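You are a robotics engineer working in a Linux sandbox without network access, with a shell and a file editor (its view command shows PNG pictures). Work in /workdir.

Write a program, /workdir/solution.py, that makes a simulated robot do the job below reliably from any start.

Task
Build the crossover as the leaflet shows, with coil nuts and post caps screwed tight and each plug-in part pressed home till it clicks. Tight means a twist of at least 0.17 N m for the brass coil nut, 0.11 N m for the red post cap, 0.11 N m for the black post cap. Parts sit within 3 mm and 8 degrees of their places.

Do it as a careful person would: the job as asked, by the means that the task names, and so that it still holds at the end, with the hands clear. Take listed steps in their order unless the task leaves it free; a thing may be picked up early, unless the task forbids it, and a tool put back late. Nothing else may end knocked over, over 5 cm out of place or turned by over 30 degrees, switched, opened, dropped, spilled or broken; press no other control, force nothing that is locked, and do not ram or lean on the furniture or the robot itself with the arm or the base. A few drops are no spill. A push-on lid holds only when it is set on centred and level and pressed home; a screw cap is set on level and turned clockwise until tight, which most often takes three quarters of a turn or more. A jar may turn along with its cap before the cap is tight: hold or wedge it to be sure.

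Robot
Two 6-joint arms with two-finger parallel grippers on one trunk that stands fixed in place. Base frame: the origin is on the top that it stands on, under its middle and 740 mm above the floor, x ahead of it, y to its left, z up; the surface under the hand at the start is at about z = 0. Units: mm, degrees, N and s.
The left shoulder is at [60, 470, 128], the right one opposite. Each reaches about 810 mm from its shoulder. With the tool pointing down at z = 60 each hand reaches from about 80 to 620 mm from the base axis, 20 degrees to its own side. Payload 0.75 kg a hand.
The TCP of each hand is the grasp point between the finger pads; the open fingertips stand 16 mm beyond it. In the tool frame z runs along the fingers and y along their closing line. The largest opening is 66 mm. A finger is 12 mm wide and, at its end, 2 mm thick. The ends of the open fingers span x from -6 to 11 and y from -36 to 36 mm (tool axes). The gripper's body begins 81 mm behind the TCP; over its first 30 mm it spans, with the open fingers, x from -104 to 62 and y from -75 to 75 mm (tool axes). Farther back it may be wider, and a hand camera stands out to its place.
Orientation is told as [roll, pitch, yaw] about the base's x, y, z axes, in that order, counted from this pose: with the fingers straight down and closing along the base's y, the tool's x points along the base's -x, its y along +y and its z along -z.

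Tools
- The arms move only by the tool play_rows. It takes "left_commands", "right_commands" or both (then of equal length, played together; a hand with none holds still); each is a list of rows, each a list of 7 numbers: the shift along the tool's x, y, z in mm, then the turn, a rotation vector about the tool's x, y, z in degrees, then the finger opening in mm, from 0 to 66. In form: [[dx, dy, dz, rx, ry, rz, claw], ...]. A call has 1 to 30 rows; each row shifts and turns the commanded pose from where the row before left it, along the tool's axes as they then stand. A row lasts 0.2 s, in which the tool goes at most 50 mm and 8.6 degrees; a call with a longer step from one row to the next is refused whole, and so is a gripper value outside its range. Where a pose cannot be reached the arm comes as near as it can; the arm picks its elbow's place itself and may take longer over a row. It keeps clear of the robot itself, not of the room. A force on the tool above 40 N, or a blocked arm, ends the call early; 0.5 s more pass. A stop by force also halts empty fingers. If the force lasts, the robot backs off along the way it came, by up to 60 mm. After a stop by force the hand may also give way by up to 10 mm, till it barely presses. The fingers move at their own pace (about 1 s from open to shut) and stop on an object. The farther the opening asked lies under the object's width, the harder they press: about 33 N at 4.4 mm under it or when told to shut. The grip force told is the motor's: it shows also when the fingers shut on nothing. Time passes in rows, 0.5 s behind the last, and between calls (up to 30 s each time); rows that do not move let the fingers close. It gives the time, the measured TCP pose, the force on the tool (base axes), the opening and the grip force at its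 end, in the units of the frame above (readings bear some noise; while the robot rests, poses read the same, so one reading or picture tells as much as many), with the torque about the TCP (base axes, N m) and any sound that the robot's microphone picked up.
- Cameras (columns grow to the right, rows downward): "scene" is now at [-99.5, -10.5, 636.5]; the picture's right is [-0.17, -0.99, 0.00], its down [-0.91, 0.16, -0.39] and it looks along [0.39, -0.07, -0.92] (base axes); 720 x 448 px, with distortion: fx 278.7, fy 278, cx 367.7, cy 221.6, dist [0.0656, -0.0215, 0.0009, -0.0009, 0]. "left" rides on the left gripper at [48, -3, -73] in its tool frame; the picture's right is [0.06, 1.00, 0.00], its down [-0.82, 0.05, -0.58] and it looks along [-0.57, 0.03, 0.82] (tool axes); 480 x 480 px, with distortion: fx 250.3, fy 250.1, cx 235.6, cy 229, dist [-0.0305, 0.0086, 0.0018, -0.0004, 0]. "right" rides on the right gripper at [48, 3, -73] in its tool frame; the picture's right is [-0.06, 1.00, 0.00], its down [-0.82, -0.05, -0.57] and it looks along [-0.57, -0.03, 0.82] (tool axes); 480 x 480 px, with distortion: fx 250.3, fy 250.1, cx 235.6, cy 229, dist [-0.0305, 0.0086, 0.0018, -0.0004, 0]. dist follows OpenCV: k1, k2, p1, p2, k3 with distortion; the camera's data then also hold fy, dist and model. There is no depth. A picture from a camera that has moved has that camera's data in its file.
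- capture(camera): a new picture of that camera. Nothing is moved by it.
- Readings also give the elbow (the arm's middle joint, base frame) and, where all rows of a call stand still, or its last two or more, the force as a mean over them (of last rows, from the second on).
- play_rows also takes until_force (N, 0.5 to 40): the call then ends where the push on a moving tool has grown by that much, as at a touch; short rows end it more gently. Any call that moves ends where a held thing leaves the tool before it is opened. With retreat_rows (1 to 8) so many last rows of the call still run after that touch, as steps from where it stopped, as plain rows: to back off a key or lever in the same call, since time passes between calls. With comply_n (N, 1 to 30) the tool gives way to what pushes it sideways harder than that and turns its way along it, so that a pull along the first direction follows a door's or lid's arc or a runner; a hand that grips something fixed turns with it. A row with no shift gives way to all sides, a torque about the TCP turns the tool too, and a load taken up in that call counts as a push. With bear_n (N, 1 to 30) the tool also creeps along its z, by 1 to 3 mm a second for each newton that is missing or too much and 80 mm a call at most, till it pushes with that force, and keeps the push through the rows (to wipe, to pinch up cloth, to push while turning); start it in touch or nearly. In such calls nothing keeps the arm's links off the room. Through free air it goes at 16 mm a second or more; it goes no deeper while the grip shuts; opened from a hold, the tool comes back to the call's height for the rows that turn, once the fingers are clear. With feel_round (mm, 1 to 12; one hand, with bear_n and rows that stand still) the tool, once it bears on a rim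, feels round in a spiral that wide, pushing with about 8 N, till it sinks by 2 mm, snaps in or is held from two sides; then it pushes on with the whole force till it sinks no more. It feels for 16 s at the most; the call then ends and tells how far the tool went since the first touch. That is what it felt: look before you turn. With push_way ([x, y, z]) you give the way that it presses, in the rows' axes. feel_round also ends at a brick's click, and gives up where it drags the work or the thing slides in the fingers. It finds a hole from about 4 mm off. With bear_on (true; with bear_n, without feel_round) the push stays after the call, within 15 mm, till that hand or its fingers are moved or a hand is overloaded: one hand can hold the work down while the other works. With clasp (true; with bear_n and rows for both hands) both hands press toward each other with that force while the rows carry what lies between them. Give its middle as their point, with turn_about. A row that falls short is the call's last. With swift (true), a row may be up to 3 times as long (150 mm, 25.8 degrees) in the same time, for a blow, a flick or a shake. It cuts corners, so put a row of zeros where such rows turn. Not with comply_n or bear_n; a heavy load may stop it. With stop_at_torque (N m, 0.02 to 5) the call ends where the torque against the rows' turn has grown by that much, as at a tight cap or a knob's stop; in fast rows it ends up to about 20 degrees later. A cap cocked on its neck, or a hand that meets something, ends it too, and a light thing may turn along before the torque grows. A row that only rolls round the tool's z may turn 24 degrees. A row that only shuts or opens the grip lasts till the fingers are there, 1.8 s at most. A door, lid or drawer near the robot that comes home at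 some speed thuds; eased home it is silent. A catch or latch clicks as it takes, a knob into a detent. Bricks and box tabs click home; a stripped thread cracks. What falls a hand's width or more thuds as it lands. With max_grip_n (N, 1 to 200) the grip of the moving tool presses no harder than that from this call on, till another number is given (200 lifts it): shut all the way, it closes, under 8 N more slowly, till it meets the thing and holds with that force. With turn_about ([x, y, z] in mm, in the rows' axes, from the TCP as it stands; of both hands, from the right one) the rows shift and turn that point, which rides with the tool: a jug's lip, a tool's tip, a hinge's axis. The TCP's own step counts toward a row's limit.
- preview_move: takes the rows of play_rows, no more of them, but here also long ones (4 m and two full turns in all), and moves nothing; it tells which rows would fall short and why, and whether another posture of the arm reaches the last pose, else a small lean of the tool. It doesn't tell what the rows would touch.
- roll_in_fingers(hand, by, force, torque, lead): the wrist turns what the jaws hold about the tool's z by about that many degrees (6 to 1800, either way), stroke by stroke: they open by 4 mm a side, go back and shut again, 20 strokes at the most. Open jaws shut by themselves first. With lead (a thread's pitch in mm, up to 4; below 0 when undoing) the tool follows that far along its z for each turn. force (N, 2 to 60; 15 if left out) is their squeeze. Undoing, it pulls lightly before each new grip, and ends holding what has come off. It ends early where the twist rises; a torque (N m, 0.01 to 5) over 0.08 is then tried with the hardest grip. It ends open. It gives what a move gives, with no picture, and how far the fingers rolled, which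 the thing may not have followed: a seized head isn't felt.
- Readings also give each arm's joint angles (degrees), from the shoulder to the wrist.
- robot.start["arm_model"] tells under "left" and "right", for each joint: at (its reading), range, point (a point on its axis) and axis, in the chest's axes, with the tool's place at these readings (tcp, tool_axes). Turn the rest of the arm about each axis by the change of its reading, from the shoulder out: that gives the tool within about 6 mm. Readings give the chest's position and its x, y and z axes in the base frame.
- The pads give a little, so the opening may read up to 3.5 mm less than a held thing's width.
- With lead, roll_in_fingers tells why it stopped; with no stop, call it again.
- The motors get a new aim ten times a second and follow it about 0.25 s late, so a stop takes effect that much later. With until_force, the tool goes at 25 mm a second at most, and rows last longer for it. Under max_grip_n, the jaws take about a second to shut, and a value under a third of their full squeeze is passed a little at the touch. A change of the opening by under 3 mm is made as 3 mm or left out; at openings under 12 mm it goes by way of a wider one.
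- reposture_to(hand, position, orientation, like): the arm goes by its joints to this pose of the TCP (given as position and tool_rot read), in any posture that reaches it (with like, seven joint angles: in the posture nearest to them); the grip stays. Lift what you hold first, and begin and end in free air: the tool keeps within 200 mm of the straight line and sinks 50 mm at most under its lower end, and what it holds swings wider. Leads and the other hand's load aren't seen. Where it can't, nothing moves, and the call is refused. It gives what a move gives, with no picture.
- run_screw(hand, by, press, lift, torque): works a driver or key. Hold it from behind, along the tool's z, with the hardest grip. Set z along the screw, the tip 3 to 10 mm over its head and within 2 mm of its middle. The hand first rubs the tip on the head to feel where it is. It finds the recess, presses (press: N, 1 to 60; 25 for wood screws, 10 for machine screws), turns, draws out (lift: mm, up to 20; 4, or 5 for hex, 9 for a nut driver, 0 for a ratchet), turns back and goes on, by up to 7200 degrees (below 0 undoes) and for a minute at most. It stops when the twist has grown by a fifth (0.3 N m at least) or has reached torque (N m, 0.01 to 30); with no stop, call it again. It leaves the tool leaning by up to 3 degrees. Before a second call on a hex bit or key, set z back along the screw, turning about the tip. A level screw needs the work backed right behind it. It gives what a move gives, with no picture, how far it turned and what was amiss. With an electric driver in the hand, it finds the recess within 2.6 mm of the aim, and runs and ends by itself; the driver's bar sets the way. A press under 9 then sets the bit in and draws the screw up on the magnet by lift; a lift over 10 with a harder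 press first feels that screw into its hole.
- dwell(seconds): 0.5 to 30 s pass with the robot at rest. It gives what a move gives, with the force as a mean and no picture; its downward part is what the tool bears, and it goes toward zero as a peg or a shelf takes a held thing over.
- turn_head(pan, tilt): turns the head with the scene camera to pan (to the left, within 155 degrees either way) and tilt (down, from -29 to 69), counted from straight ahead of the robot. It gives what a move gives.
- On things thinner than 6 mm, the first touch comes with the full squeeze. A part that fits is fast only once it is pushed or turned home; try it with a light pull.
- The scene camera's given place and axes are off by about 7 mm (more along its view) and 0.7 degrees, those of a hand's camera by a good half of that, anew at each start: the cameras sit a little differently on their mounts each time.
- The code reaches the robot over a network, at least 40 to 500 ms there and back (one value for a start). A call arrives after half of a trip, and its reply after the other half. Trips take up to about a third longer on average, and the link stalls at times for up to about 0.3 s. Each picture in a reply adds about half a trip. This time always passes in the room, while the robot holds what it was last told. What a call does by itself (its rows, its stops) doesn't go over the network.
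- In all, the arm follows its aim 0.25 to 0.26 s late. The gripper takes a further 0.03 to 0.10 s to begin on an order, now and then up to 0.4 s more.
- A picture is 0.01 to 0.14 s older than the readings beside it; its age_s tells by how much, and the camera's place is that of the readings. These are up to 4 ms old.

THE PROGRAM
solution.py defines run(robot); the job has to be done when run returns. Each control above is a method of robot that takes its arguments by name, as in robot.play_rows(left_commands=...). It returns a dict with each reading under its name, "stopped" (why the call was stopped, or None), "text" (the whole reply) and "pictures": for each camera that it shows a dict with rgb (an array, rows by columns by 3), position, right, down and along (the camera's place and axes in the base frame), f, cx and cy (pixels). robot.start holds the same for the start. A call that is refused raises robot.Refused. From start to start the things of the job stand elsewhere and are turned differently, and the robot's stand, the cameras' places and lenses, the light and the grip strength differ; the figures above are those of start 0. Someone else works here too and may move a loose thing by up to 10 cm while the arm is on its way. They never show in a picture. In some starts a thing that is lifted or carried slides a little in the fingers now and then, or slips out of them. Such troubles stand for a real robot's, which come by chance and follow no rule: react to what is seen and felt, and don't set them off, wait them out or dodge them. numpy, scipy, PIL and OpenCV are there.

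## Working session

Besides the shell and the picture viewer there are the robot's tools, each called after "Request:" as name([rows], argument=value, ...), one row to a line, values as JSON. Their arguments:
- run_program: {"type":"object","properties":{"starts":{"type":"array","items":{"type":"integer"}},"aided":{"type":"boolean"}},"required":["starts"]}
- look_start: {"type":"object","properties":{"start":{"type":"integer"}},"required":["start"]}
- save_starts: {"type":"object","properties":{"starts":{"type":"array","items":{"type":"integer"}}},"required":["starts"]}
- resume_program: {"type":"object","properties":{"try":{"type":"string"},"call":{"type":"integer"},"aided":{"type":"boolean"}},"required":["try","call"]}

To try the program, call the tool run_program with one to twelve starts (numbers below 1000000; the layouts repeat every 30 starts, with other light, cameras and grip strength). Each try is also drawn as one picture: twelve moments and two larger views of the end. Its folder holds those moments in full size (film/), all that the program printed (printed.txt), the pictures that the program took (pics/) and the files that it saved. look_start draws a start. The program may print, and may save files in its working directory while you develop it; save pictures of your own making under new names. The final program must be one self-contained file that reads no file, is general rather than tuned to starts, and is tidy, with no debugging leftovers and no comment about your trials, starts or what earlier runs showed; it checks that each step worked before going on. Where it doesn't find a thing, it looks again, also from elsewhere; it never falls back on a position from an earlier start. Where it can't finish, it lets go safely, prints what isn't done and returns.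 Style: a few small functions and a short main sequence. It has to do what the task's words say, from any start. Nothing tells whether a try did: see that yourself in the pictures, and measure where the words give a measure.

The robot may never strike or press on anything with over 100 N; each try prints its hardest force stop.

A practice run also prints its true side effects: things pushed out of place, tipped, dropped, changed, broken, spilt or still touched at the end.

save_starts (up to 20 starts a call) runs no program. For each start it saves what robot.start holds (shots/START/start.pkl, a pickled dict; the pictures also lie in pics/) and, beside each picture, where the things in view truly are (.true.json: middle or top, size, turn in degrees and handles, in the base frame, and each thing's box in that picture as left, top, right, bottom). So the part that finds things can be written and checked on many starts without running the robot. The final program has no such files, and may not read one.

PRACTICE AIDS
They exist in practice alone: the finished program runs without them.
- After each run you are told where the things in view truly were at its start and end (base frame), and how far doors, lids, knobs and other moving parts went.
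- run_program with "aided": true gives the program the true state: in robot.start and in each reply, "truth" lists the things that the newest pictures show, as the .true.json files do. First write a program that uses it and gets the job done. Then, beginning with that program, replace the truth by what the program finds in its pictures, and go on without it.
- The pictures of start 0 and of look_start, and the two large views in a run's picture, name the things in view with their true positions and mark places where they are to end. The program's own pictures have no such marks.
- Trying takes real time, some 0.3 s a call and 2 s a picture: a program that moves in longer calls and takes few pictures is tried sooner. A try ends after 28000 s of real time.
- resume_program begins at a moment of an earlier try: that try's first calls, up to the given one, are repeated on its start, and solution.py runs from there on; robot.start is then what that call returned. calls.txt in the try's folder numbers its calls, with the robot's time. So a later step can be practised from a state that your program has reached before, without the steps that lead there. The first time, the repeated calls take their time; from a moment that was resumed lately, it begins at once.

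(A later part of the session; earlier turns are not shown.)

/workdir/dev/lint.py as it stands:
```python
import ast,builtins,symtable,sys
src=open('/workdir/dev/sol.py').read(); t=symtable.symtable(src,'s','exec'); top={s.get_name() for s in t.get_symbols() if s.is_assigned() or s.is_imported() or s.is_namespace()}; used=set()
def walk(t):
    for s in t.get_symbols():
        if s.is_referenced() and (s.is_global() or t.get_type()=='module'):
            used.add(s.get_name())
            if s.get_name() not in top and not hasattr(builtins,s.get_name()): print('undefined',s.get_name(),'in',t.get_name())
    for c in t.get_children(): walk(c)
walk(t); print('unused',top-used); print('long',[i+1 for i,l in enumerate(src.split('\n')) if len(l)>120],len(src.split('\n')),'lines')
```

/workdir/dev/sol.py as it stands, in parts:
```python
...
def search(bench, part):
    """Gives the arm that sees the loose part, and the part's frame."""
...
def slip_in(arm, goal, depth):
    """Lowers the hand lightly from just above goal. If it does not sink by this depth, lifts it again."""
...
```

```bash
cd /workdir/dev; cat n1.py; cat logwrap.py; cat xdrop.py; cat ds.py; cat an.py; cat build.sh
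```

```text
from ds import *
import time,sys
BODY={'large coil':drum(26.5,0,26),'small coil':drum(19.5,0,20),'brass coil nut':drum(12,0,13),'red post cap':drum(10.6,0,20),'black post cap':drum(10.6,0,20),
      'orange fuse':np.vstack([brick(25.2,9.1,22,27.8),brick(21,6,11,22)])}
def inside(cover,pix): return np.array([cv2.pointPolygonTest(cover,tuple(at),True)>-1.5 for at in pix])
def outline(view,frame,part):
    look=LOOKS[part.name]; eye=(inv(frame)@view.pose)[2,3]
    body,cb=silhouette(view,frame,BODY.get(part.name,look.body),look.contrast)
    R=look.rings if eye>part.height else look.rings[:0]
    if part.kind!='plug':
        if eye<0: R=look.rings*(1,1,0,*[1]*10)
        return np.vstack([R,body])
    base,cs=silhouette(view,frame,PLUG_BASE,DARK)
    if eye>11: base=base[~inside(cb,view.pixels(frame,base[:,:3]))]
    else: body=body[~inside(cs,view.pixels(frame,body[:,:3]))]
    return np.vstack([R,body,base])
def blobmap(view,part,grid):
    pixels=view.pixels(np.eye(4),grid); look=LOOKS[part.name]; level=np.log(view.sample(pixels,cv2.GaussianBlur(view.rgb,(0,0),1))+12)
    colour=level@np.array([(1,-1,0),(0,-1,1),(1/3,1/3,1/3)]).T; op=view.sample(pixels,view.open)
    like=np.exp(-.5*norm((colour-look.colour)/(.25,.25,.8),axis=-1)**2)*op
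    like,rich,around=(cv2.GaussianBlur(image,(0,0),part.width/narrow) for image,narrow in [(like,7),(level@look.contrast,7),(level@look.contrast,2.5)])
    return like*(rich-around),op
def vote(views,part,near,reach):
    steps=np.arange(-reach,reach+1,2.); x,y=np.meshgrid(near[0]+steps,near[1]+steps); H=np.arange(6,60,4.); S=[]
    for h in H:
        m=[blobmap(v,part,np.stack([x,y,0*x+h],-1)) for v in views]
        S.append(sum(np.sqrt(np.maximum(a,0)) for a,b in m)/(sum(b for a,b in m)+1))
    S=np.array(S); s=S.max(0); z=H[S.argmax(0)]
    peaks=(s==cv2.dilate(s,np.ones((11,11))))&(s>.05)
    return [(x[peaks][i],y[peaks][i],z[peaks][i],s[peaks][i]) for i in np.argsort(-s[peaks])[:6]]
def hyps(part,place):
    mid=BODY.get(part.name,LOOKS[part.name].body); mid=(0,0,(mid[:,2].min()+mid[:,2].max())/2)
    out=[]
    for tilt in (0,45,90,135,180):
        for yaw in (range(0,360,30) if tilt%180 else [0]):
            for spin in ([0] if part.kind!='plug' else (0,45,90,135) if tilt%180 else range(0,180,30)):
                out.append(pose(place,(0,0,yaw))@pose(turn=(tilt,0,0))@pose(turn=(0,0,spin))@pose(np.negative(mid)))
    return out
def general(views,part,place):
    ax=pose((0,0,part.height/2)); lw=(6,6,6,15,15,15 if part.kind=='plug' else .01); of=lambda v,f:outline(v,f,part)
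    F=sorted((fit_outline(views,of,s,lw,(7,4,2.5),ax) for s in hyps(part,place)),key=lambda f:-f.whole)[:12]
    return sorted((fit_outline(views,of,f.frame,lw,(3,2,1.5,1.2,1),ax) for f in F),key=lambda f:-f.whole)
if __name__=='__main__':
  ims=[];lab=[]
  for s in map(int,sys.argv[1:]):
    V=lean(f'030_start{s}')
    for part in PARTS[2:]:
        L=[v for v in V if v.part==part and not v.tag and v.gap>60]
        T=[t for v in L for t in v.truth if t['name']==part.name and t['tilt']>5]
        if not T: continue
        t=T[0]; c=apply(L[0].W,t['centre'])
        # later look-outs that see it too
        M=[v for v in V if v.n>L[-1].n and v.tag=='' or v.tag=='search' and v.n>L[-1].n]
        M=[v for v in M if any(x['name']==part.name and norm(np.subtract(x['centre'],t['centre']))<1.5 and x['yaw']==t['yaw'] for x in v.truth)]
        W=[w for w in map(live,L+M) if w.contains(w.pixels(np.eye(4),c+np.array([(0,0,0),(12,0,0),(-12,0,0),(0,12,0),(0,-12,0)]))).all()]
        W=sorted(W,key=lambda w:norm(w.pose[:3,3]-c))[:2]
        if not W: continue
        t0=time.time(); C=vote(W,part,c,60); F=general(W,part,C[0][:3]) if C else None
        if not C: print(s,part.name,'no blob'); continue
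        f=F[0]; zc=(part.height-(12 if part.kind=='plug' else 0))/2
        other=[g.whole for g in F if abs(g.frame[:3,2]@f.frame[:3,2])<.9 or part.kind=='plug' and (abs(g.frame[:3,0]@f.frame[:3,0])<.9 or g.frame[:3,2]@f.frame[:3,2]<0)]
        print(s,part.name.ljust(22),len(W),'blob',np.array(C[0][:3])-c,'%.2f'%C[0][3],'whole %.2f other %.2f'%(f.whole,max(other,default=0)),'centre err',apply(f.frame,(0,0,zc))-c,'tilt %.0f'%np.degrees(np.arccos(f.frame[2,2])),t['tilt'],'%.1fs'%(time.time()-t0))
        w=W[0]; ims.append(crop(w,f.frame,part.height/2,120,draw(w,w.pixels(f.frame,outline(w,f.frame,part)[:,:3]),scale=2,gamma=.6),2)); lab.append(f'{s} {f.whole:.2f}')
  tile(ims,f't{sys.argv[1]}.png',7,1,lab)

import pickle, time, functools, traceback, sys
np.set_printoptions(precision=2, suppress=True, linewidth=200)
LOG = []; STAGE=['']; CUR=[None]; ARMS=[]; BENCH=None; TOWORLD=np.eye(4); LAST={}
class Spy:
    def __init__(self, robot):
        self._r = robot; self.start = robot.start; self.Refused = robot.Refused; self.last_truth = robot.start.get("truth"); self.n = 0
    def __getattr__(self, name):
        f = getattr(self._r, name)
        def g(**k):
            r = f(**k); self.n += 1
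            if r.get("truth"): self.last_truth = r["truth"]
            if name != "capture":
                LOG.append(dict(kind=name, n=self.n, args=k, stage='/'.join(STAGE[2:]), reply={a: b for a, b in r.items() if a not in ("pictures", "truth", "text")}))
                x=[l for l in r["text"].split("\n") if l and not l.startswith(("clock", "left_", "right_", "chest", "head", "left joints", "right joints"))]
                if r['stopped'] or x: print(f'[{self.n}]      ** {STAGE[-1]}',x)
            return r
        return g
def savelog(): pickle.dump(LOG, open("log.pkl", "wb"))
def nowtruth(name=None): return [t for t in ROBOT.last_truth or [] if name is None or t['name']==name]
def tfr(t,part):
    c=apply(TOWORLD,t['centre']); z=np.mean(t['foot_top_z'])-part.height/2+(6 if part.kind=='plug' else 0)
    return pose((c[0],c[1],z),(0,0,t['yaw']%180 if part.kind=='plug' else 0))
def vs_truth(part,frame):
    T=nowtruth(part.name)
    if not T or frame is None: return ''
    t=min(T,key=lambda t:norm(tfr(t,part)[:3,3]-frame[:3,3])); f=tfr(t,part); d=frame[:3,3]-f[:3,3]
    return 'err %s'%np.round(d,1)+(' yaw %.0f'%(untwist(frame)[5]-untwist(f)[5]) if part.kind=='plug' else '')+' tilt %s'%t.get('tilt')
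def fmt(x):
    if isinstance(x,np.ndarray) and x.shape==(4,4): return str(np.round(untwist(x),1))
    if isinstance(x,Part): return x.name+'/'+x.spot
    if isinstance(x,Fit): return 'fit %.2f %.2f '%(x.share,x.whole)+fmt(x.frame)
    if isinstance(x,Arm): return x.side[0]
    if isinstance(x,(Bench,View)): return ''
    if isinstance(x,tuple): return ' '.join(map(fmt,x))
    return str(np.round(x,1)) if isinstance(x,(np.ndarray,float)) else str(x)
def traced(f,show=True):
    @functools.wraps(f)
    def g(*a,**k):
        STAGE.append(f.__name__)
        for x in a:
            if isinstance(x,Part): CUR[0]=x
        try:
            if f.__name__=='install': mark(a[1].spot+a[1].kind)
            r=f(*a,**k)
            if show: print(f'[{ROBOT.n}]',' '*len(STAGE),f.__name__,*[fmt(x) for x in a if isinstance(x,(Arm,Part))],'->',fmt(r),*([fmt(a[1].held)] if f.__name__=='grasp' else []))
            return r
        finally: STAGE.pop()
    return g
_look=Arm.look
def look_logged(self):
    v=_look(self)
    LOG.append(dict(kind='view',side=self.side,view={k:x for k,x in v.__dict__.items() if k not in('rgb','open')},tag='/'.join(STAGE[2:]),clock=self.reading['clock'],truth=ROBOT.last_truth,mount=self.mount,
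        part=tuple(CUR[0] or ()),n=ROBOT.n,board=BENCH.board if BENCH and hasattr(BENCH,'board') else None,held=self.held))
    for t in nowtruth():
        if 'tilt' not in t or t['name']=='brass coil nut' or (CUR[0] and t['name']==CUR[0].name and self.get('grip_force')>5): LAST.pop(t['name'],None); continue
        o=LAST.get(t['name'])
        if o and (norm(np.subtract(o['centre'],t['centre']))>2.5 or abs(o['tilt']-t['tilt'])>3): print('      !! MOVED',t['name'],o['centre'],'->',t['centre'],'yaw',o['yaw'],t['yaw'],'tilt',t['tilt'],STAGE[2:])
        LAST[t['name']]=t
    return v
Arm.look=look_logged
_fit_part=fit_part
def fit_part(view,part,starts,*a):
    f=_fit_part(view,part,starts,*a); x=''
    if STAGE[-1]=='sight' and len(starts)==1: return f
    elif STAGE[-1]=='sight':
        arm=[m for m in ARMS if m.opening==0][0]; x='slide '+fmt(inv(arm.held)@centred(part,inv(view.tool)@f.frame))+' held '+vs_truth(part,view.tool@arm.held)+' gap %.1f'%view.gap
    else: x=vs_truth(part,f.frame)
    print(f'[{ROBOT.n}]          {STAGE[-1]} whole %.2f'%f.whole,x); LOG.append(dict(kind='fit',stage=STAGE[-1],part=tuple(part),fit=tuple(f),n=ROBOT.n)); return f
_press=Arm.press
def press_logged(self,goal,force,**o):
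    r=_press(self,goal,force,**o); print(f'[{ROBOT.n}]        press {force} off',self.pose()[:3,3]-goal[:3,3],'F',self.get('contact_force')); return r
Arm.press=press_logged
_roll=Arm.roll
def roll_logged(self,angle,rate,*a,**o):
    w=self.wound(); r=_roll(self,angle,rate,*a,**o)
    if self.get('grip_force')>5: print(f'[{ROBOT.n}]        roll {self.wound()-w:.0f} to {self.wound():.0f} p',apply(inv(BENCH.board),self.pose()[:3,3])-spot(CUR[0].spot,CUR[0].grasp),'Mz',self.get('moment')[2],'gap',self.get('finger_gap'),self.get('grip_force'))
    return r
Arm.roll=roll_logged
def mark(tag):
    LOG.append(dict(kind='mark',tag=tag,n=ROBOT.n,arms=[{k:(v.copy() if hasattr(v,'copy') else v) for k,v in a.__dict__.items() if k not in('robot','reading')} for a in ARMS[:2]],world=(BENCH.board,TOWORLD),
        bench={k:v for k,v in BENCH.__dict__.items() if k not in('left','right')},
        readings=[{k:v for k,v in a.reading.items() if k not in('pictures','truth')} for a in ARMS[:2]])); print('MARK',tag,ROBOT.n,'t=%.0f'%max(a.reading['clock'] for a in ARMS))
def restore(run,tag):
    global TOWORLD,BENCH
    m=[e for e in pickle.load(open(f'/workdir/runs/{run}/log.pkl','rb')) if e['kind']=='mark' and e['tag']==tag][0]
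    BENCH=Bench.__new__(Bench); BENCH.__dict__.update(m['bench']); TOWORLD=m['world'][1]; ROBOT.n=m['n']
    for d,r in zip(m['arms'],m['readings']):
        a=Arm.__new__(Arm); a.__dict__.update(d); a.robot=ROBOT; a.reading=r; ARMS.append(a)
    BENCH.left,BENCH.right=ARMS; return BENCH
_bench=Bench.__init__
def bench_logged(self,left,right):
    global BENCH,TOWORLD
    ARMS[:]=left,right; BENCH=self; _bench(self,left,right)
    tb=nowtruth('crossover board') or [t for t in ROBOT.start.get('truth') or [] if t['name']=='crossover board']
    if tb: TOWORLD=self.board@inv(pose((*tb[0]['centre'][:2],BOARD_TOP),(0,0,-90)))
    LOG.append(dict(kind='world',toworld=TOWORLD,board=self.board)); print('board',self.board[:3,3],[a.offsets for a in ARMS])
Bench.__init__=bench_logged
_see=Bench.see_board
def see_logged(self,view):
    b=self.board; f=fit_outline([view], lambda *_: PRINT, self.board, (3, 3, .5, .2, .2, 1)); t=nowtruth('crossover board'); d=untwist(inv(b)@f.frame)[[0,1,2,5]]
    if f.share<.55 or norm(d)>1.2: print('          board %.2f %.2f'%(f.share,f.whole),'moved',d,'vs truth',f.frame[:2,3]-apply(TOWORLD,t[0]['centre'])[:2] if t else '')
    _see(self,view)
Bench.see_board=see_logged
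TRACE=['search','grasp','engage','set_down','tighten','install','height_on_spot','calibrate','free_hands','slip_in']
QUIET=['carry','sight','regrip','screw_home','click_home','slide_home','let_go','travel','refit','pick','withdraw','inspect']
def begin(robot):
    global ROBOT
    ROBOT=Spy(robot)
    for n in TRACE: globals()[n]=traced(globals()[n])
    for n in QUIET: globals()[n]=traced(globals()[n],False)
    for k in FASTEN: FASTEN[k]=globals()[FASTEN[k].__name__]
    return ROBOT
_run=run
def run(robot):
    try: _run(begin(robot))
    except BaseException: traceback.print_exc(file=sys.stdout)
    finally: savelog(); print('\n'*3000)
import random
DROP=[None]
_play=Arm.play
def play_drop(self,rows,**o):
    if DROP[0] is not None and self.opening==0:
        k=int(DROP[0]*max(1,len(rows)-3)); rows=[r[:6]+[40.0] if i>=k else r for i,r in enumerate(rows)]; self.opening=40.0; DROP[0]=None; self.origin=None
        print('   dropping at row',k,'of',len(rows))
    return _play(self,rows,**o)
Arm.play=play_drop
def _run(robot):
    left,right=Arm(robot,'left'),Arm(robot,'right'); bench=Bench(left,right); random.seed(int(abs(left.get('position')[0]*10)))
    for part in PARTS[:2]: install(bench,part)
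    for part in PARTS[2:]:
        try:
            arm,frame=search(bench,part)
            if part.kind!='plug': frame=pose(frame[:3,3])
            pick(bench,arm,part,frame)
            goal=bench.place(part,0,(-25,-18)) if part.spot=='L2' else bench.place(part,part.touch)
            if random.random()<.75: DROP[0]=random.random()
            try: carry(arm,part,goal)
            except Trouble: pass
            if arm.opening==0:
                DROP[0]=random.random(); arm.go(raised(goal,6)@inv(arm.held),step=12)
            arm.opening=66; arm.go(eased(arm,raised(arm.pose(),60)))
            park(arm); ROBOT.capture(camera='scene')
            T=[t for t in nowtruth(part.name)]
            print('LANDED',part.name,[(t['centre'],t['yaw'],t.get('tilt'),t['foot_top_z']) for t in T])
            for t in T[:2]:
                if norm(np.subtract(t['centre'][:2],frame[:2,3]))<400:
                    c=apply(TOWORLD,t['centre'])
                    for d,yaw,z in [((-15+random.uniform(-50,50),arm.sign*random.uniform(0,90)),0,140),((0,0),random.choice([0,-45,-90])*arm.sign,c[2]+70)]:
                        target=eased(arm,downward((c[0]+d[0],c[1]+d[1],z),yaw,10 if z==140 else 0))
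                        if strain(arm,target)==0: travel(arm,target,120); STAGE.append('landed'); arm.look(); STAGE.pop()
        except Trouble as t: print('TROUBLE',t)
from an import *
import sol
from sol import *
np.set_printoptions(precision=2,suppress=True,linewidth=170)
def dataset(run):
    L=load(run); W=[e for e in L if e['kind']=='world']; W=W[0]['toworld'] if W else np.eye(4); out=[]; board=None
    for e in L:
        if e['kind']=='world': board=e['board']
        if e['kind']=='board': board=e['after']
        if e['kind']=='view':
            v=View.__new__(View); v.__dict__.update(e['view']); v.u8=v.rgb; v.side=e['side']; v.tag=e['tag']; v.truth=e['truth']; v.mount=e['mount']; v.n=e.get('n'); v.run=run; v.W=W; v.board=board
            v.open=v.open.astype('u1')
            v.part=[p for p in PARTS if e.get('part') and p.name==e['part'][0] and p.spot==e['part'][2]]; v.part=v.part[0] if v.part else None; out.append(v)
    return out
def live(v):
    w=View.__new__(View); w.__dict__.update(v.__dict__); w.rgb=v.u8.astype('f4'); w.open=v.open.astype('f4'); return w
def tframes(v,part):
    out=[]
    for t in v.truth or []:
        if t['name']==part.name:
            c=apply(v.W,t['centre']); z=np.mean(t['foot_top_z'])-part.height/2+(6 if part.kind=='plug' else 0)
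            out.append(pose((c[0],c[1],z),(0,0,t['yaw']%180 if part.kind=='plug' else 0)))
    return out
def tframe(v,part=None):
    f=tframes(v,part or v.part)
    return min(f,key=lambda f:norm(f[:3,3]-v.tool[:3,3])) if f else None
def crop(v,frame,h,size=200,im=None,scale=1):
    c=np.round(v.pixels(frame,[(0,0,h/2)])[0]*scale).astype(int); im=v.u8 if im is None else im; s=int(size*scale/2)
    im=cv2.copyMakeBorder(im,s,s,s,s,0); c=np.clip(c,0,int(479*scale)); return im[c[1]:c[1]+2*s,c[0]:c[0]+2*s]
RUNS=['025_start3','026_start5','026_start22','026_start19','026_start12','026_start8','026_start4']
def cached(run):
    out=[]
    for d in pickle.load(open(f'/workdir/dev/data_{run}.pkl','rb')):
        v=View.__new__(View); v.__dict__.update(d); v.part=[p for p in PARTS if p.name==v.part[0] and p.spot==v.part[2]][0] if v.part else None; out.append(v)
    return out
def good(v):
    return not ((v.run=='026_start4' and v.n>340) or (v.run=='026_start8' and v.n>79 and v.part.spot in('L2','C1','C3')))
def lean(run):
    L=load(run); W=[e for e in L if e['kind']=='world']; W=W[0]['toworld'] if W else np.eye(4); out=[]
    for e in L:
        if e['kind']=='view':
            v=View.__new__(View); v.__dict__.update(e['view']); v.side=e['side']; v.tag=e['tag']; v.truth=e['truth']; v.mount=e['mount']; v.n=e['n']; v.run=run; v.W=W; v.board=e['board']; v.held=e['held']
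            v.part=[p for p in PARTS if e.get('part') and p.name==e['part'][0] and p.spot==e['part'][2]]; v.part=v.part[0] if v.part else None; out.append(v)
    P=sorted(glob.glob(f'/workdir/runs/{run}/pics/*.png'),key=lambda p:int(p.split('/')[-1].split('_')[0]))[3:]; P=[p for p in P if 'scene' not in p]
    assert len(P)==len(out),(len(P),len(out))
    for v,p in zip(out,P): v.png=p
    return out
_live=live
def live(v):
    if hasattr(v,'u8'): return _live(v)
    w=View.__new__(View); w.__dict__.update(v.__dict__); w.u8=np.array(Image.open(v.png).convert('RGB')); w.rgb=w.u8.astype('f4')
    w.open=np.pad(np.ones((472,472),'f4'),4); w.hide([w.pixels(w.tool,c) for c in finger_corners(w.gap)]); return w
def fits(run): return {e['n']:Fit(*e['fit']) for e in load(run) if e['kind']=='fit'}
import pickle, numpy as np, cv2, glob
from scipy.spatial.transform import Rotation as Rot
from PIL import Image, ImageDraw
def load(run): return pickle.load(open(f'/workdir/runs/{run}/log.pkl','rb'))
def K(p): return np.array([[p['f'],0,p['cx']],[0,p['fy'],p['cy']],[0,0,1]])
def camR(p):
    U,_,V=np.linalg.svd(np.array([p['right'],p['down'],p['along']]).T); return U@V
def proj(p,R,t,P):
    c=(np.asarray(P,float)-t)@R
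    x,y=c[...,0]/c[...,2],c[...,1]/c[...,2]; k1,k2,p1,p2,k3=p['dist']; r=x*x+y*y
    g=1+k1*r+k2*r*r
    return np.stack([p['f']*(x*g+2*p1*x*y+p2*(r+2*x*x))+p['cx'],p['fy']*(y*g+p1*(r+2*y*y)+2*p2*x*y)+p['cy']],-1)
def ortho(p,R,t,c,z,s=3,W=150,H=105):
    u=np.arange(-W*s,W*s+1)/s; v=np.arange(H*s,-H*s-1,-1)/s
    U,V=np.meshgrid(u,v); P=np.stack([c[0]+V,c[1]-U,np.full_like(U,z)],-1)
    q=proj(p,R,t,P).astype('f4'); q[((P-t)@R)[...,2]<10]=-1
    return cv2.remap(p['rgb'],q[...,0],q[...,1],cv2.INTER_CUBIC)
def tile(ims,out,cols=3,scale=1,labels=None):
    ims=[Image.fromarray(np.ascontiguousarray(i)).convert('RGB') for i in ims]
    ims=[i.resize((int(i.width*scale),int(i.height*scale)),Image.BICUBIC) for i in ims]
    w=max(i.width for i in ims);h=max(i.height for i in ims)
    W=Image.new('RGB',(w*min(cols,len(ims)),h*((len(ims)+cols-1)//cols)))
    for k,i in enumerate(ims):
        ImageDraw.Draw(i).text((3,3),str(labels[k] if labels else k),fill=(255,255,0)); W.paste(i,(k%cols*w,k//cols*h))
    W.save('/workdir/pics/'+out)
class FakeRobot:
    def __init__(s,n): s.start=pickle.load(open(f'/workdir/shots/{n}/start.pkl','rb'))
def views(run,cls):
    out=[]
    for e in load(run):
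        if e['kind']=='view':
            v=cls.__new__(cls); v.__dict__.update(e['view']); v.rgb=v.rgb.astype('f4'); v.side=e['side']; v.tag=e['tag']; v.truth=e['truth']; v.mount=e['mount']; v.clock=e['clock']; out.append(v)
    return out
def draw(v,pts,col=(255,0,255),im=None,scale=1,gamma=.7):
    if im is None: im=cv2.resize((255*(v.rgb/255)**gamma).astype('u1'),None,fx=scale,fy=scale,interpolation=cv2.INTER_CUBIC)
    for q in np.asarray(pts).reshape(-1,2):
        x,y=np.round((q+.5)*scale-.5).astype(int)
        if 0<=x<im.shape[1] and 0<=y<im.shape[0]: cv2.circle(im,(x,y),1 if scale>1.5 else 0,col,-1)
    return im
#!/bin/bash
# build.sh            -> final program;  build.sh exp.py -> program + experiment (its run() wins)
cd /workdir/dev; cat src/*.py > /workdir/solution.py
if [ -n "$1" ]; then cat logwrap.py "$@" >> /workdir/solution.py; fi
cat src/*.py > sol.py
python3 -m py_compile /workdir/solution.py && rm -rf /workdir/__pycache__
```

View /workdir/pics/t1.png

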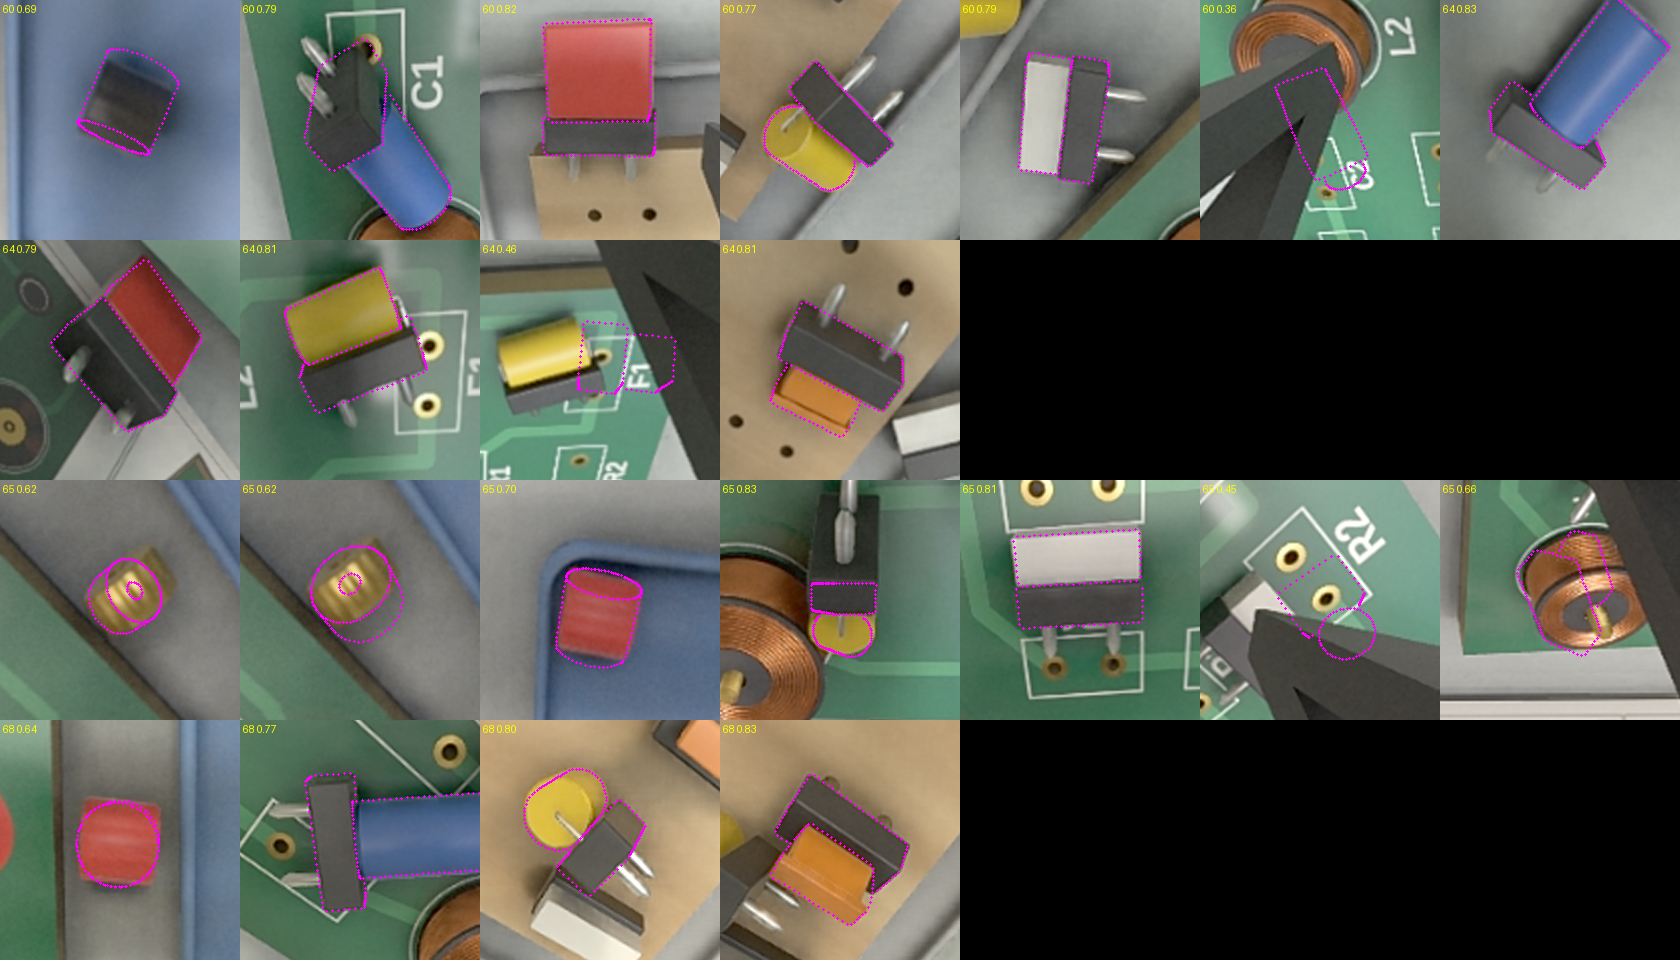

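```bash
cd /workdir/dev; ./build.sh xnone.py; python3 lint.py
```

```text
unused {'run'}
long [533, 990] 991 lines
```

Request:
run_program(starts=[70,74,76,85,87,89], aided=true)

```text
start 70: the program ran to its end; ended at 1016 s after 581 calls; force stops 0; side effects: none; picture: runs/031_start70/film.png
truly, at the start (base frame, mm): large coil middle [367.0, 339.0, 18.0], turned -90.0 degrees; small coil middle [367.0, 251.0, 15.0], turned -90.0 degrees; brass coil nut middle [295.0, 337.0, 12.0], turned -90.0 degrees; brass coil nut middle [295.0, 257.0, 12.0], turned -90.0 degrees; blue plug-in capacitor middle [339.0, -288.0, 37.0], turned -93.0 degrees; red capacitor middle [215.0, -281.0, 32.0], turned -93.0 degrees; yellow capacitor middle [277.0, -285.0, 27.0], turned -93.0 degrees; white resistor middle [343.0, -208.0, 25.0], turned -93.0 degrees; green resistor middle [219.0, -201.0, 24.0], turned -93.0 degrees; orange fuse middle [281.0, -205.0, 27.0], turned -93.0 degrees; red post cap middle [235.0, 257.0, 15.0], turned -90.0 degrees; black post cap middle [235.0, 337.0, 15.0], turned -90.0 degrees; crossover board middle [290.0, 25.0, 29.0], turned -90.0 degrees; crossover leaflet middle [551.0, 108.0, 133.0], turned -91.0 degrees; blue parts tray middle [307.0, 297.0, 7.0], turned -90.0 degrees; grey parts tray middle [279.0, -245.0, 10.0], turned -93.0 degrees
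truly, at the end (base frame, mm): large coil middle [325.0, 115.0, 35.0], turned -90.0 degrees; small coil middle [325.0, -64.0, 32.0], turned -90.0 degrees; brass coil nut middle [325.0, 114.0, 54.0], turned -112.0 degrees; brass coil nut middle [325.0, -64.0, 48.0], turned -112.0 degrees; blue plug-in capacitor middle [341.0, 48.0, 40.0], turned -90.0 degrees; red capacitor middle [341.0, -4.0, 35.0], turned -90.0 degrees; yellow capacitor middle [289.0, 48.0, 30.0], turned -90.0 degrees; white resistor middle [289.0, -4.0, 28.0], turned -90.0 degrees; green resistor middle [237.0, -4.0, 27.0], turned -90.0 degrees; orange fuse middle [237.0, -64.0, 30.0], turned -90.0 degrees; red post cap middle [237.0, 131.0, 40.0], turned -91.0 degrees; black post cap middle [237.0, 74.0, 40.0], turned -88.0 degrees; blue parts tray middle [307.0, 297.0, 7.0], turned -90.0 degrees; grey parts tray middle [280.0, -244.0, 10.0], turned -93.0 degrees; red grille cloth middle [386.0, 507.0, 21.0], its own corners [[403.0, 596.0, 1.0], [467.0, 500.0, 1.0], [287.0, 453.0, 1.0], [317.0, 501.0, 37.0]], 23% lying open; crossover board middle [289.0, 26.0, 29.0], turned -90.0 degrees

start 74: the program ran to its end; ended at 978 s after 578 calls; force stops 0; side effects: none; picture: runs/031_start74/film.png
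truly, at the start (base frame, mm): large coil middle [398.0, 290.0, 18.0], turned -84.0 degrees; small coil middle [407.0, 202.0, 15.0], turned -84.0 degrees; brass coil nut middle [327.0, 280.0, 12.0], turned -84.0 degrees; brass coil nut middle [335.0, 201.0, 12.0], turned -84.0 degrees; blue plug-in capacitor middle [403.0, -346.0, 37.0], turned -94.0 degrees; red capacitor middle [279.0, -339.0, 32.0], turned -94.0 degrees; yellow capacitor middle [341.0, -343.0, 27.0], turned -94.0 degrees; white resistor middle [408.0, -267.0, 25.0], turned -94.0 degrees; green resistor middle [285.0, -259.0, 24.0], turned -94.0 degrees; orange fuse middle [346.0, -263.0, 27.0], turned -94.0 degrees; red post cap middle [276.0, 194.0, 15.0], turned -84.0 degrees; black post cap middle [267.0, 274.0, 15.0], turned -84.0 degrees; crossover board middle [340.0, -25.0, 29.0], turned -90.0 degrees; blue parts tray middle [343.0, 242.0, 7.0], turned -84.0 degrees; grey parts tray middle [344.0, -303.0, 10.0], turned -94.0 degrees; crossover leaflet middle [602.0, -56.0, 133.0], turned -89.0 degrees
truly, at the end (base frame, mm): large coil middle [375.0, 64.0, 35.0], turned -84.0 degrees; small coil middle [375.0, -115.0, 32.0], turned -83.0 degrees; brass coil nut middle [375.0, 63.0, 54.0], turned -100.0 degrees; brass coil nut middle [375.0, -115.0, 48.0], turned -97.0 degrees; blue plug-in capacitor middle [391.0, -2.0, 40.0], turned -90.0 degrees; red capacitor middle [391.0, -55.0, 35.0], turned -90.0 degrees; yellow capacitor middle [339.0, -3.0, 30.0], turned -90.0 degrees; white resistor middle [339.0, -55.0, 28.0], turned -90.0 degrees; orange fuse middle [287.0, -115.0, 30.0], turned -90.0 degrees; red post cap middle [287.0, 80.0, 40.0], turned -84.0 degrees; black post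 cap middle [287.0, 23.0, 40.0], turned -84.0 degrees; grey parts tray middle [344.0, -303.0, 10.0], turned -94.0 degrees; blue parts tray middle [343.0, 242.0, 7.0], turned -84.0 degrees; red grille cloth middle [436.0, 457.0, 21.0], its own corners [[453.0, 546.0, 1.0], [517.0, 450.0, 1.0], [337.0, 403.0, 1.0], [367.0, 451.0, 37.0]], 23% lying open; crossover board middle [339.0, -25.0, 29.0], turned -90.0 degrees; crossover leaflet middle [602.0, -56.0, 133.0], turned -89.0 degrees

start 76: the program ran to its end; ended at 1021 s after 561 calls; force stops 0; side effects: none; picture: runs/031_start76/film.png
truly, at the start (base frame, mm): large coil middle [400.0, 327.0, 18.0], turned -90.0 degrees; small coil middle [400.0, 239.0, 15.0], turned -90.0 degrees; brass coil nut middle [328.0, 325.0, 12.0], turned -90.0 degrees; brass coil nut middle [328.0, 245.0, 12.0], turned -90.0 degrees; blue plug-in capacitor middle [387.0, -287.0, 37.0], turned -93.0 degrees; red capacitor middle [263.0, -281.0, 32.0], turned -93.0 degrees; yellow capacitor middle [325.0, -284.0, 27.0], turned -93.0 degrees; white resistor middle [390.0, -207.0, 25.0], turned -93.0 degrees; green resistor middle [266.0, -201.0, 24.0], turned -93.0 degrees; orange fuse middle [328.0, -204.0, 27.0], turned -93.0 degrees; red post cap middle [268.0, 245.0, 15.0], turned -90.0 degrees; black post cap middle [268.0, 325.0, 15.0], turned -90.0 degrees; crossover board middle [340.0, 25.0, 29.0], turned -90.0 degrees; grey parts tray middle [326.0, -244.0, 10.0], turned -93.0 degrees; blue parts tray middle [340.0, 285.0, 7.0], turned -90.0 degrees; crossover leaflet middle [601.0, 71.0, 133.0], turned -86.0 degrees
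truly, at the end (base frame, mm): large coil middle [373.0, 114.0, 35.0], turned -90.0 degrees; small coil middle [375.0, -64.0, 32.0], turned -90.0 degrees; brass coil nut middle [374.0, 114.0, 54.0], turned -110.0 degrees; brass coil nut middle [375.0, -64.0, 48.0], turned -110.0 degrees; blue plug-in capacitor middle [390.0, 48.0, 40.0], turned -90.0 degrees; red capacitor middle [390.0, -4.0, 35.0], turned -90.0 degrees; yellow capacitor middle [338.0, 48.0, 30.0], turned -90.0 degrees; white resistor middle [338.0, -4.0, 28.0], turned -90.0 degrees; green resistor middle [286.0, -5.0, 27.0], turned -90.0 degrees; orange fuse middle [287.0, -65.0, 30.0], turned -90.0 degrees; red post cap middle [286.0, 131.0, 40.0], turned -90.0 degrees; black post cap middle [286.0, 74.0, 40.0], turned -89.0 degrees; grey parts tray middle [327.0, -244.0, 10.0], turned -93.0 degrees; blue parts tray middle [340.0, 285.0, 7.0], turned -90.0 degrees; red grille cloth middle [436.0, 507.0, 21.0], its own corners [[453.0, 596.0, 1.0], [517.0, 499.0, 1.0], [337.0, 453.0, 1.0], [368.0, 501.0, 37.0]], 23% lying open; crossover board middle [338.0, 26.0, 29.0], turned -90.0 degrees

start 85: the program ran to its end; ended at 935 s after 559 calls; force stops 0; side effects: none; picture: runs/031_start85/film.png
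truly, at the start (base frame, mm): large coil middle [319.0, 341.0, 18.0], turned -86.0 degrees; small coil middle [325.0, 253.0, 15.0], turned -86.0 degrees; brass coil nut middle [248.0, 334.0, 12.0], turned -86.0 degrees; brass coil nut middle [253.0, 254.0, 12.0], turned -86.0 degrees; blue plug-in capacitor middle [281.0, -275.0, 37.0], turned -90.0 degrees; red capacitor middle [157.0, -275.0, 32.0], turned -90.0 degrees; yellow capacitor middle [219.0, -275.0, 27.0], turned -90.0 degrees; white resistor middle [281.0, -195.0, 25.0], turned -90.0 degrees; green resistor middle [157.0, -195.0, 24.0], turned -90.0 degrees; orange fuse middle [219.0, -195.0, 27.0], turned -90.0 degrees; red post cap middle [193.0, 250.0, 15.0], turned -86.0 degrees; crossover board middle [240.0, 25.0, 29.0], turned -90.0 degrees; blue parts tray middle [262.0, 295.0, 7.0], turned -86.0 degrees; crossover leaflet middle [511.0, 28.0, 133.0], turned -90.0 degrees; grey parts tray middle [219.0, -235.0, 10.0], turned -90.0 degrees; red grille cloth middle [336.0, 507.0, 21.0], its own corners [[353.0, 596.0, 1.0], [417.0, 499.0, 1.0], [237.0, 453.0, 1.0], [268.0, 501.0, 37.0]], 23% lying open
truly, at the end (base frame, mm): large coil middle [275.0, 114.0, 35.0], turned -86.0 degrees; small coil middle [274.0, -65.0, 32.0], turned -86.0 degrees; brass coil nut middle [275.0, 114.0, 54.0], turned -104.0 degrees; brass coil nut middle [275.0, -64.0, 48.0], turned -104.0 degrees; blue plug-in capacitor middle [291.0, 48.0, 40.0], turned -90.0 degrees; red capacitor middle [291.0, -5.0, 35.0], turned -90.0 degrees; yellow capacitor middle [239.0, 47.0, 30.0], turned -90.0 degrees; white resistor middle [239.0, -5.0, 28.0], turned -90.0 degrees; green resistor middle [187.0, -4.0, 27.0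], turned -90.0 degrees; orange fuse middle [187.0, -65.0, 30.0], turned -90.0 degrees; red post cap middle [187.0, 131.0, 40.0], turned -86.0 degrees; black post cap middle [187.0, 74.0, 40.0], turned -86.0 degrees; blue parts tray middle [262.0, 295.0, 7.0], turned -86.0 degrees; grey parts tray middle [219.0, -236.0, 10.0], turned -90.0 degrees; red grille cloth middle [336.0, 507.0, 21.0], its own corners [[353.0, 596.0, 1.0], [417.0, 499.0, 1.0], [237.0, 453.0, 1.0], [268.0, 501.0, 37.0]], 23% lying open; crossover board middle [239.0, 26.0, 29.0], turned -90.0 degrees

start 87: the program ran to its end; ended at 988 s after 579 calls; force stops 0; side effects: none; picture: runs/031_start87/film.png
truly, at the start (base frame, mm): large coil middle [326.0, 278.0, 18.0], turned -90.0 degrees; small coil middle [326.0, 190.0, 15.0], turned -90.0 degrees; brass coil nut middle [254.0, 276.0, 12.0], turned -90.0 degrees; brass coil nut middle [254.0, 196.0, 12.0], turned -90.0 degrees; blue plug-in capacitor middle [309.0, -313.0, 37.0], turned -83.0 degrees; red capacitor middle [186.0, -329.0, 32.0], turned -83.0 degrees; yellow capacitor middle [247.0, -321.0, 27.0], turned -83.0 degrees; white resistor middle [299.0, -233.0, 25.0], turned -83.0 degrees; green resistor middle [176.0, -249.0, 24.0], turned -83.0 degrees; orange fuse middle [237.0, -241.0, 27.0], turned -83.0 degrees; red post cap middle [194.0, 196.0, 15.0], turned -90.0 degrees; black post cap middle [194.0, 276.0, 15.0], turned -90.0 degrees; crossover leaflet middle [508.0, -32.0, 133.0], turned -91.0 degrees; crossover board middle [240.0, -25.0, 29.0], turned -90.0 degrees; blue parts tray middle [266.0, 236.0, 7.0], turned -90.0 degrees; grey parts tray middle [242.0, -281.0, 10.0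], turned -83.0 degrees
truly, at the end (base frame, mm): large coil middle [273.0, 66.0, 35.0], turned -90.0 degrees; small coil middle [274.0, -114.0, 32.0], turned -90.0 degrees; brass coil nut middle [273.0, 65.0, 54.0], turned 28.0 degrees; brass coil nut middle [274.0, -113.0, 48.0], turned -105.0 degrees; blue plug-in capacitor middle [290.0, -1.0, 40.0], turned -90.0 degrees; red capacitor middle [290.0, -53.0, 35.0], turned -90.0 degrees; yellow capacitor middle [238.0, -2.0, 30.0], turned -90.0 degrees; white resistor middle [238.0, -54.0, 28.0], turned -90.0 degrees; green resistor middle [186.0, -54.0, 27.0], turned -90.0 degrees; orange fuse middle [186.0, -114.0, 30.0], turned -90.0 degrees; red post cap middle [185.0, 82.0, 40.0], turned -90.0 degrees; black post cap middle [186.0, 25.0, 40.0], turned 73.0 degrees; grey parts tray middle [243.0, -280.0, 10.0], turned -83.0 degrees; blue parts tray middle [266.0, 236.0, 7.0], turned -90.0 degrees; red grille cloth middle [336.0, 457.0, 21.0], its own corners [[353.0, 546.0, 1.0], [417.0, 450.0, 1.0], [237.0, 403.0, 1.0], [267.0, 451.0, 37.0]], 23% lying open; crossover board middle [238.0, -23.0, 29.0], turned -90.0 degrees

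start 89: the program ran to its end; ended at 1312 s after 675 calls; force stops 0; side effects: none; picture: runs/031_start89/film.png
truly, at the start (base frame, mm): large coil middle [350.0, 327.0, 18.0], turned -90.0 degrees; small coil middle [350.0, 239.0, 15.0], turned -90.0 degrees; brass coil nut middle [278.0, 325.0, 12.0], turned -90.0 degrees; brass coil nut middle [278.0, 245.0, 12.0], turned -90.0 degrees; blue plug-in capacitor middle [344.0, -300.0, 37.0], turned -90.0 degrees; red capacitor middle [220.0, -300.0, 32.0], turned -90.0 degrees; yellow capacitor middle [282.0, -300.0, 27.0], turned -90.0 degrees; white resistor middle [344.0, -220.0, 25.0], turned -90.0 degrees; green resistor middle [220.0, -220.0, 24.0], turned -90.0 degrees; orange fuse middle [282.0, -220.0, 27.0], turned -90.0 degrees; red post cap middle [218.0, 245.0, 15.0], turned -90.0 degrees; black post cap middle [218.0, 325.0, 15.0], turned -90.0 degrees; grey parts tray middle [282.0, -260.0, 10.0], turned -90.0 degrees; crossover board middle [290.0, 25.0, 29.0], turned -90.0 degrees; blue parts tray middle [290.0, 285.0, 7.0], turned -90.0 degrees; crossover leaflet middle [556.0, -30.0, 133.0], turned -92.0 degrees
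truly, at the end (base frame, mm): large coil middle [325.0, 114.0, 35.0], turned -89.0 degrees; small coil middle [325.0, -65.0, 32.0], turned -90.0 degrees; brass coil nut middle [326.0, 114.0, 54.0], turned -110.0 degrees; brass coil nut middle [325.0, -64.0, 48.0], turned -109.0 degrees; blue plug-in capacitor middle [341.0, 48.0, 40.0], turned -90.0 degrees; red capacitor middle [341.0, -4.0, 35.0], turned -90.0 degrees; yellow capacitor middle [289.0, 48.0, 31.0], turned -90.0 degrees; white resistor middle [289.0, -4.0, 28.0], turned -90.0 degrees; green resistor middle [237.0, -4.0, 27.0], turned -90.0 degrees; orange fuse middle [237.0, -64.0, 30.0], turned -90.0 degrees; red post cap middle [238.0, 132.0, 40.0], turned -92.0 degrees; black post cap middle [238.0, 75.0, 40.0], turned -111.0 degrees; grey parts tray middle [283.0, -260.0, 10.0], turned -90.0 degrees; blue parts tray middle [292.0, 284.0, 7.0], turned -90.0 degrees; red grille cloth middle [386.0, 507.0, 21.0], its own corners [[403.0, 596.0, 1.0], [467.0, 499.0, 1.0], [287.0, 453.0, 1.0], [318.0, 501.0, 37.0]], 23% lying open; crossover board middle [289.0, 26.0, 29.0], turned -90.0 degrees
```

```bash
cd /workdir; for s in 70 74 76 85 87 89; do echo == $s; grep -E "went wrong|Stopped|Not done|!!|Traceback|built" runs/031_start$s/printed.txt | cut -c1-220; grep -c "slip_in.*False" runs/031_start$s/printed.txt; grep "sight whole" runs/031_start$s/printed.txt | awk '{print}' | python3 -c "
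import sys,re
for l in sys.stdin:
    m=re.search(r'held err \[(.*?)\]',l)
    if m and max(abs(float(x)) for x in m.group(1).split())>2.5: print(l.strip()[:200])
"; done
```

```text
== 70
      !! MOVED black post cap [235.0, 337.0, 15.0] -> [316.0, 309.0, 15.0] yaw -90.0 -88.0 tilt 0 ['pick', 'grasp', 'refit']
A step went wrong: the black post cap is no longer where it was.
The crossover is built.
0
== 74
The crossover is built.
0
== 76
The crossover is built.
0
== 85
The crossover is built.
0
== 87
The crossover is built.
0
== 89
A step went wrong: stopped in row 5 (left hand): the held thing left the tool; the commanded pose is now the measured one.
The crossover is built.
3
[43]          sight whole 0.75 slide [ 0.2  0.  -5.   0.  -1.   0. ] held err [1.4 0.3 4.5] tilt 1 gap 53.5
[98]          sight whole 0.72 slide [-0.9  0.   4.4  0.  -3.   0. ] held err [ 3.  -0.1 -5.1] tilt 2 gap 39.2
```

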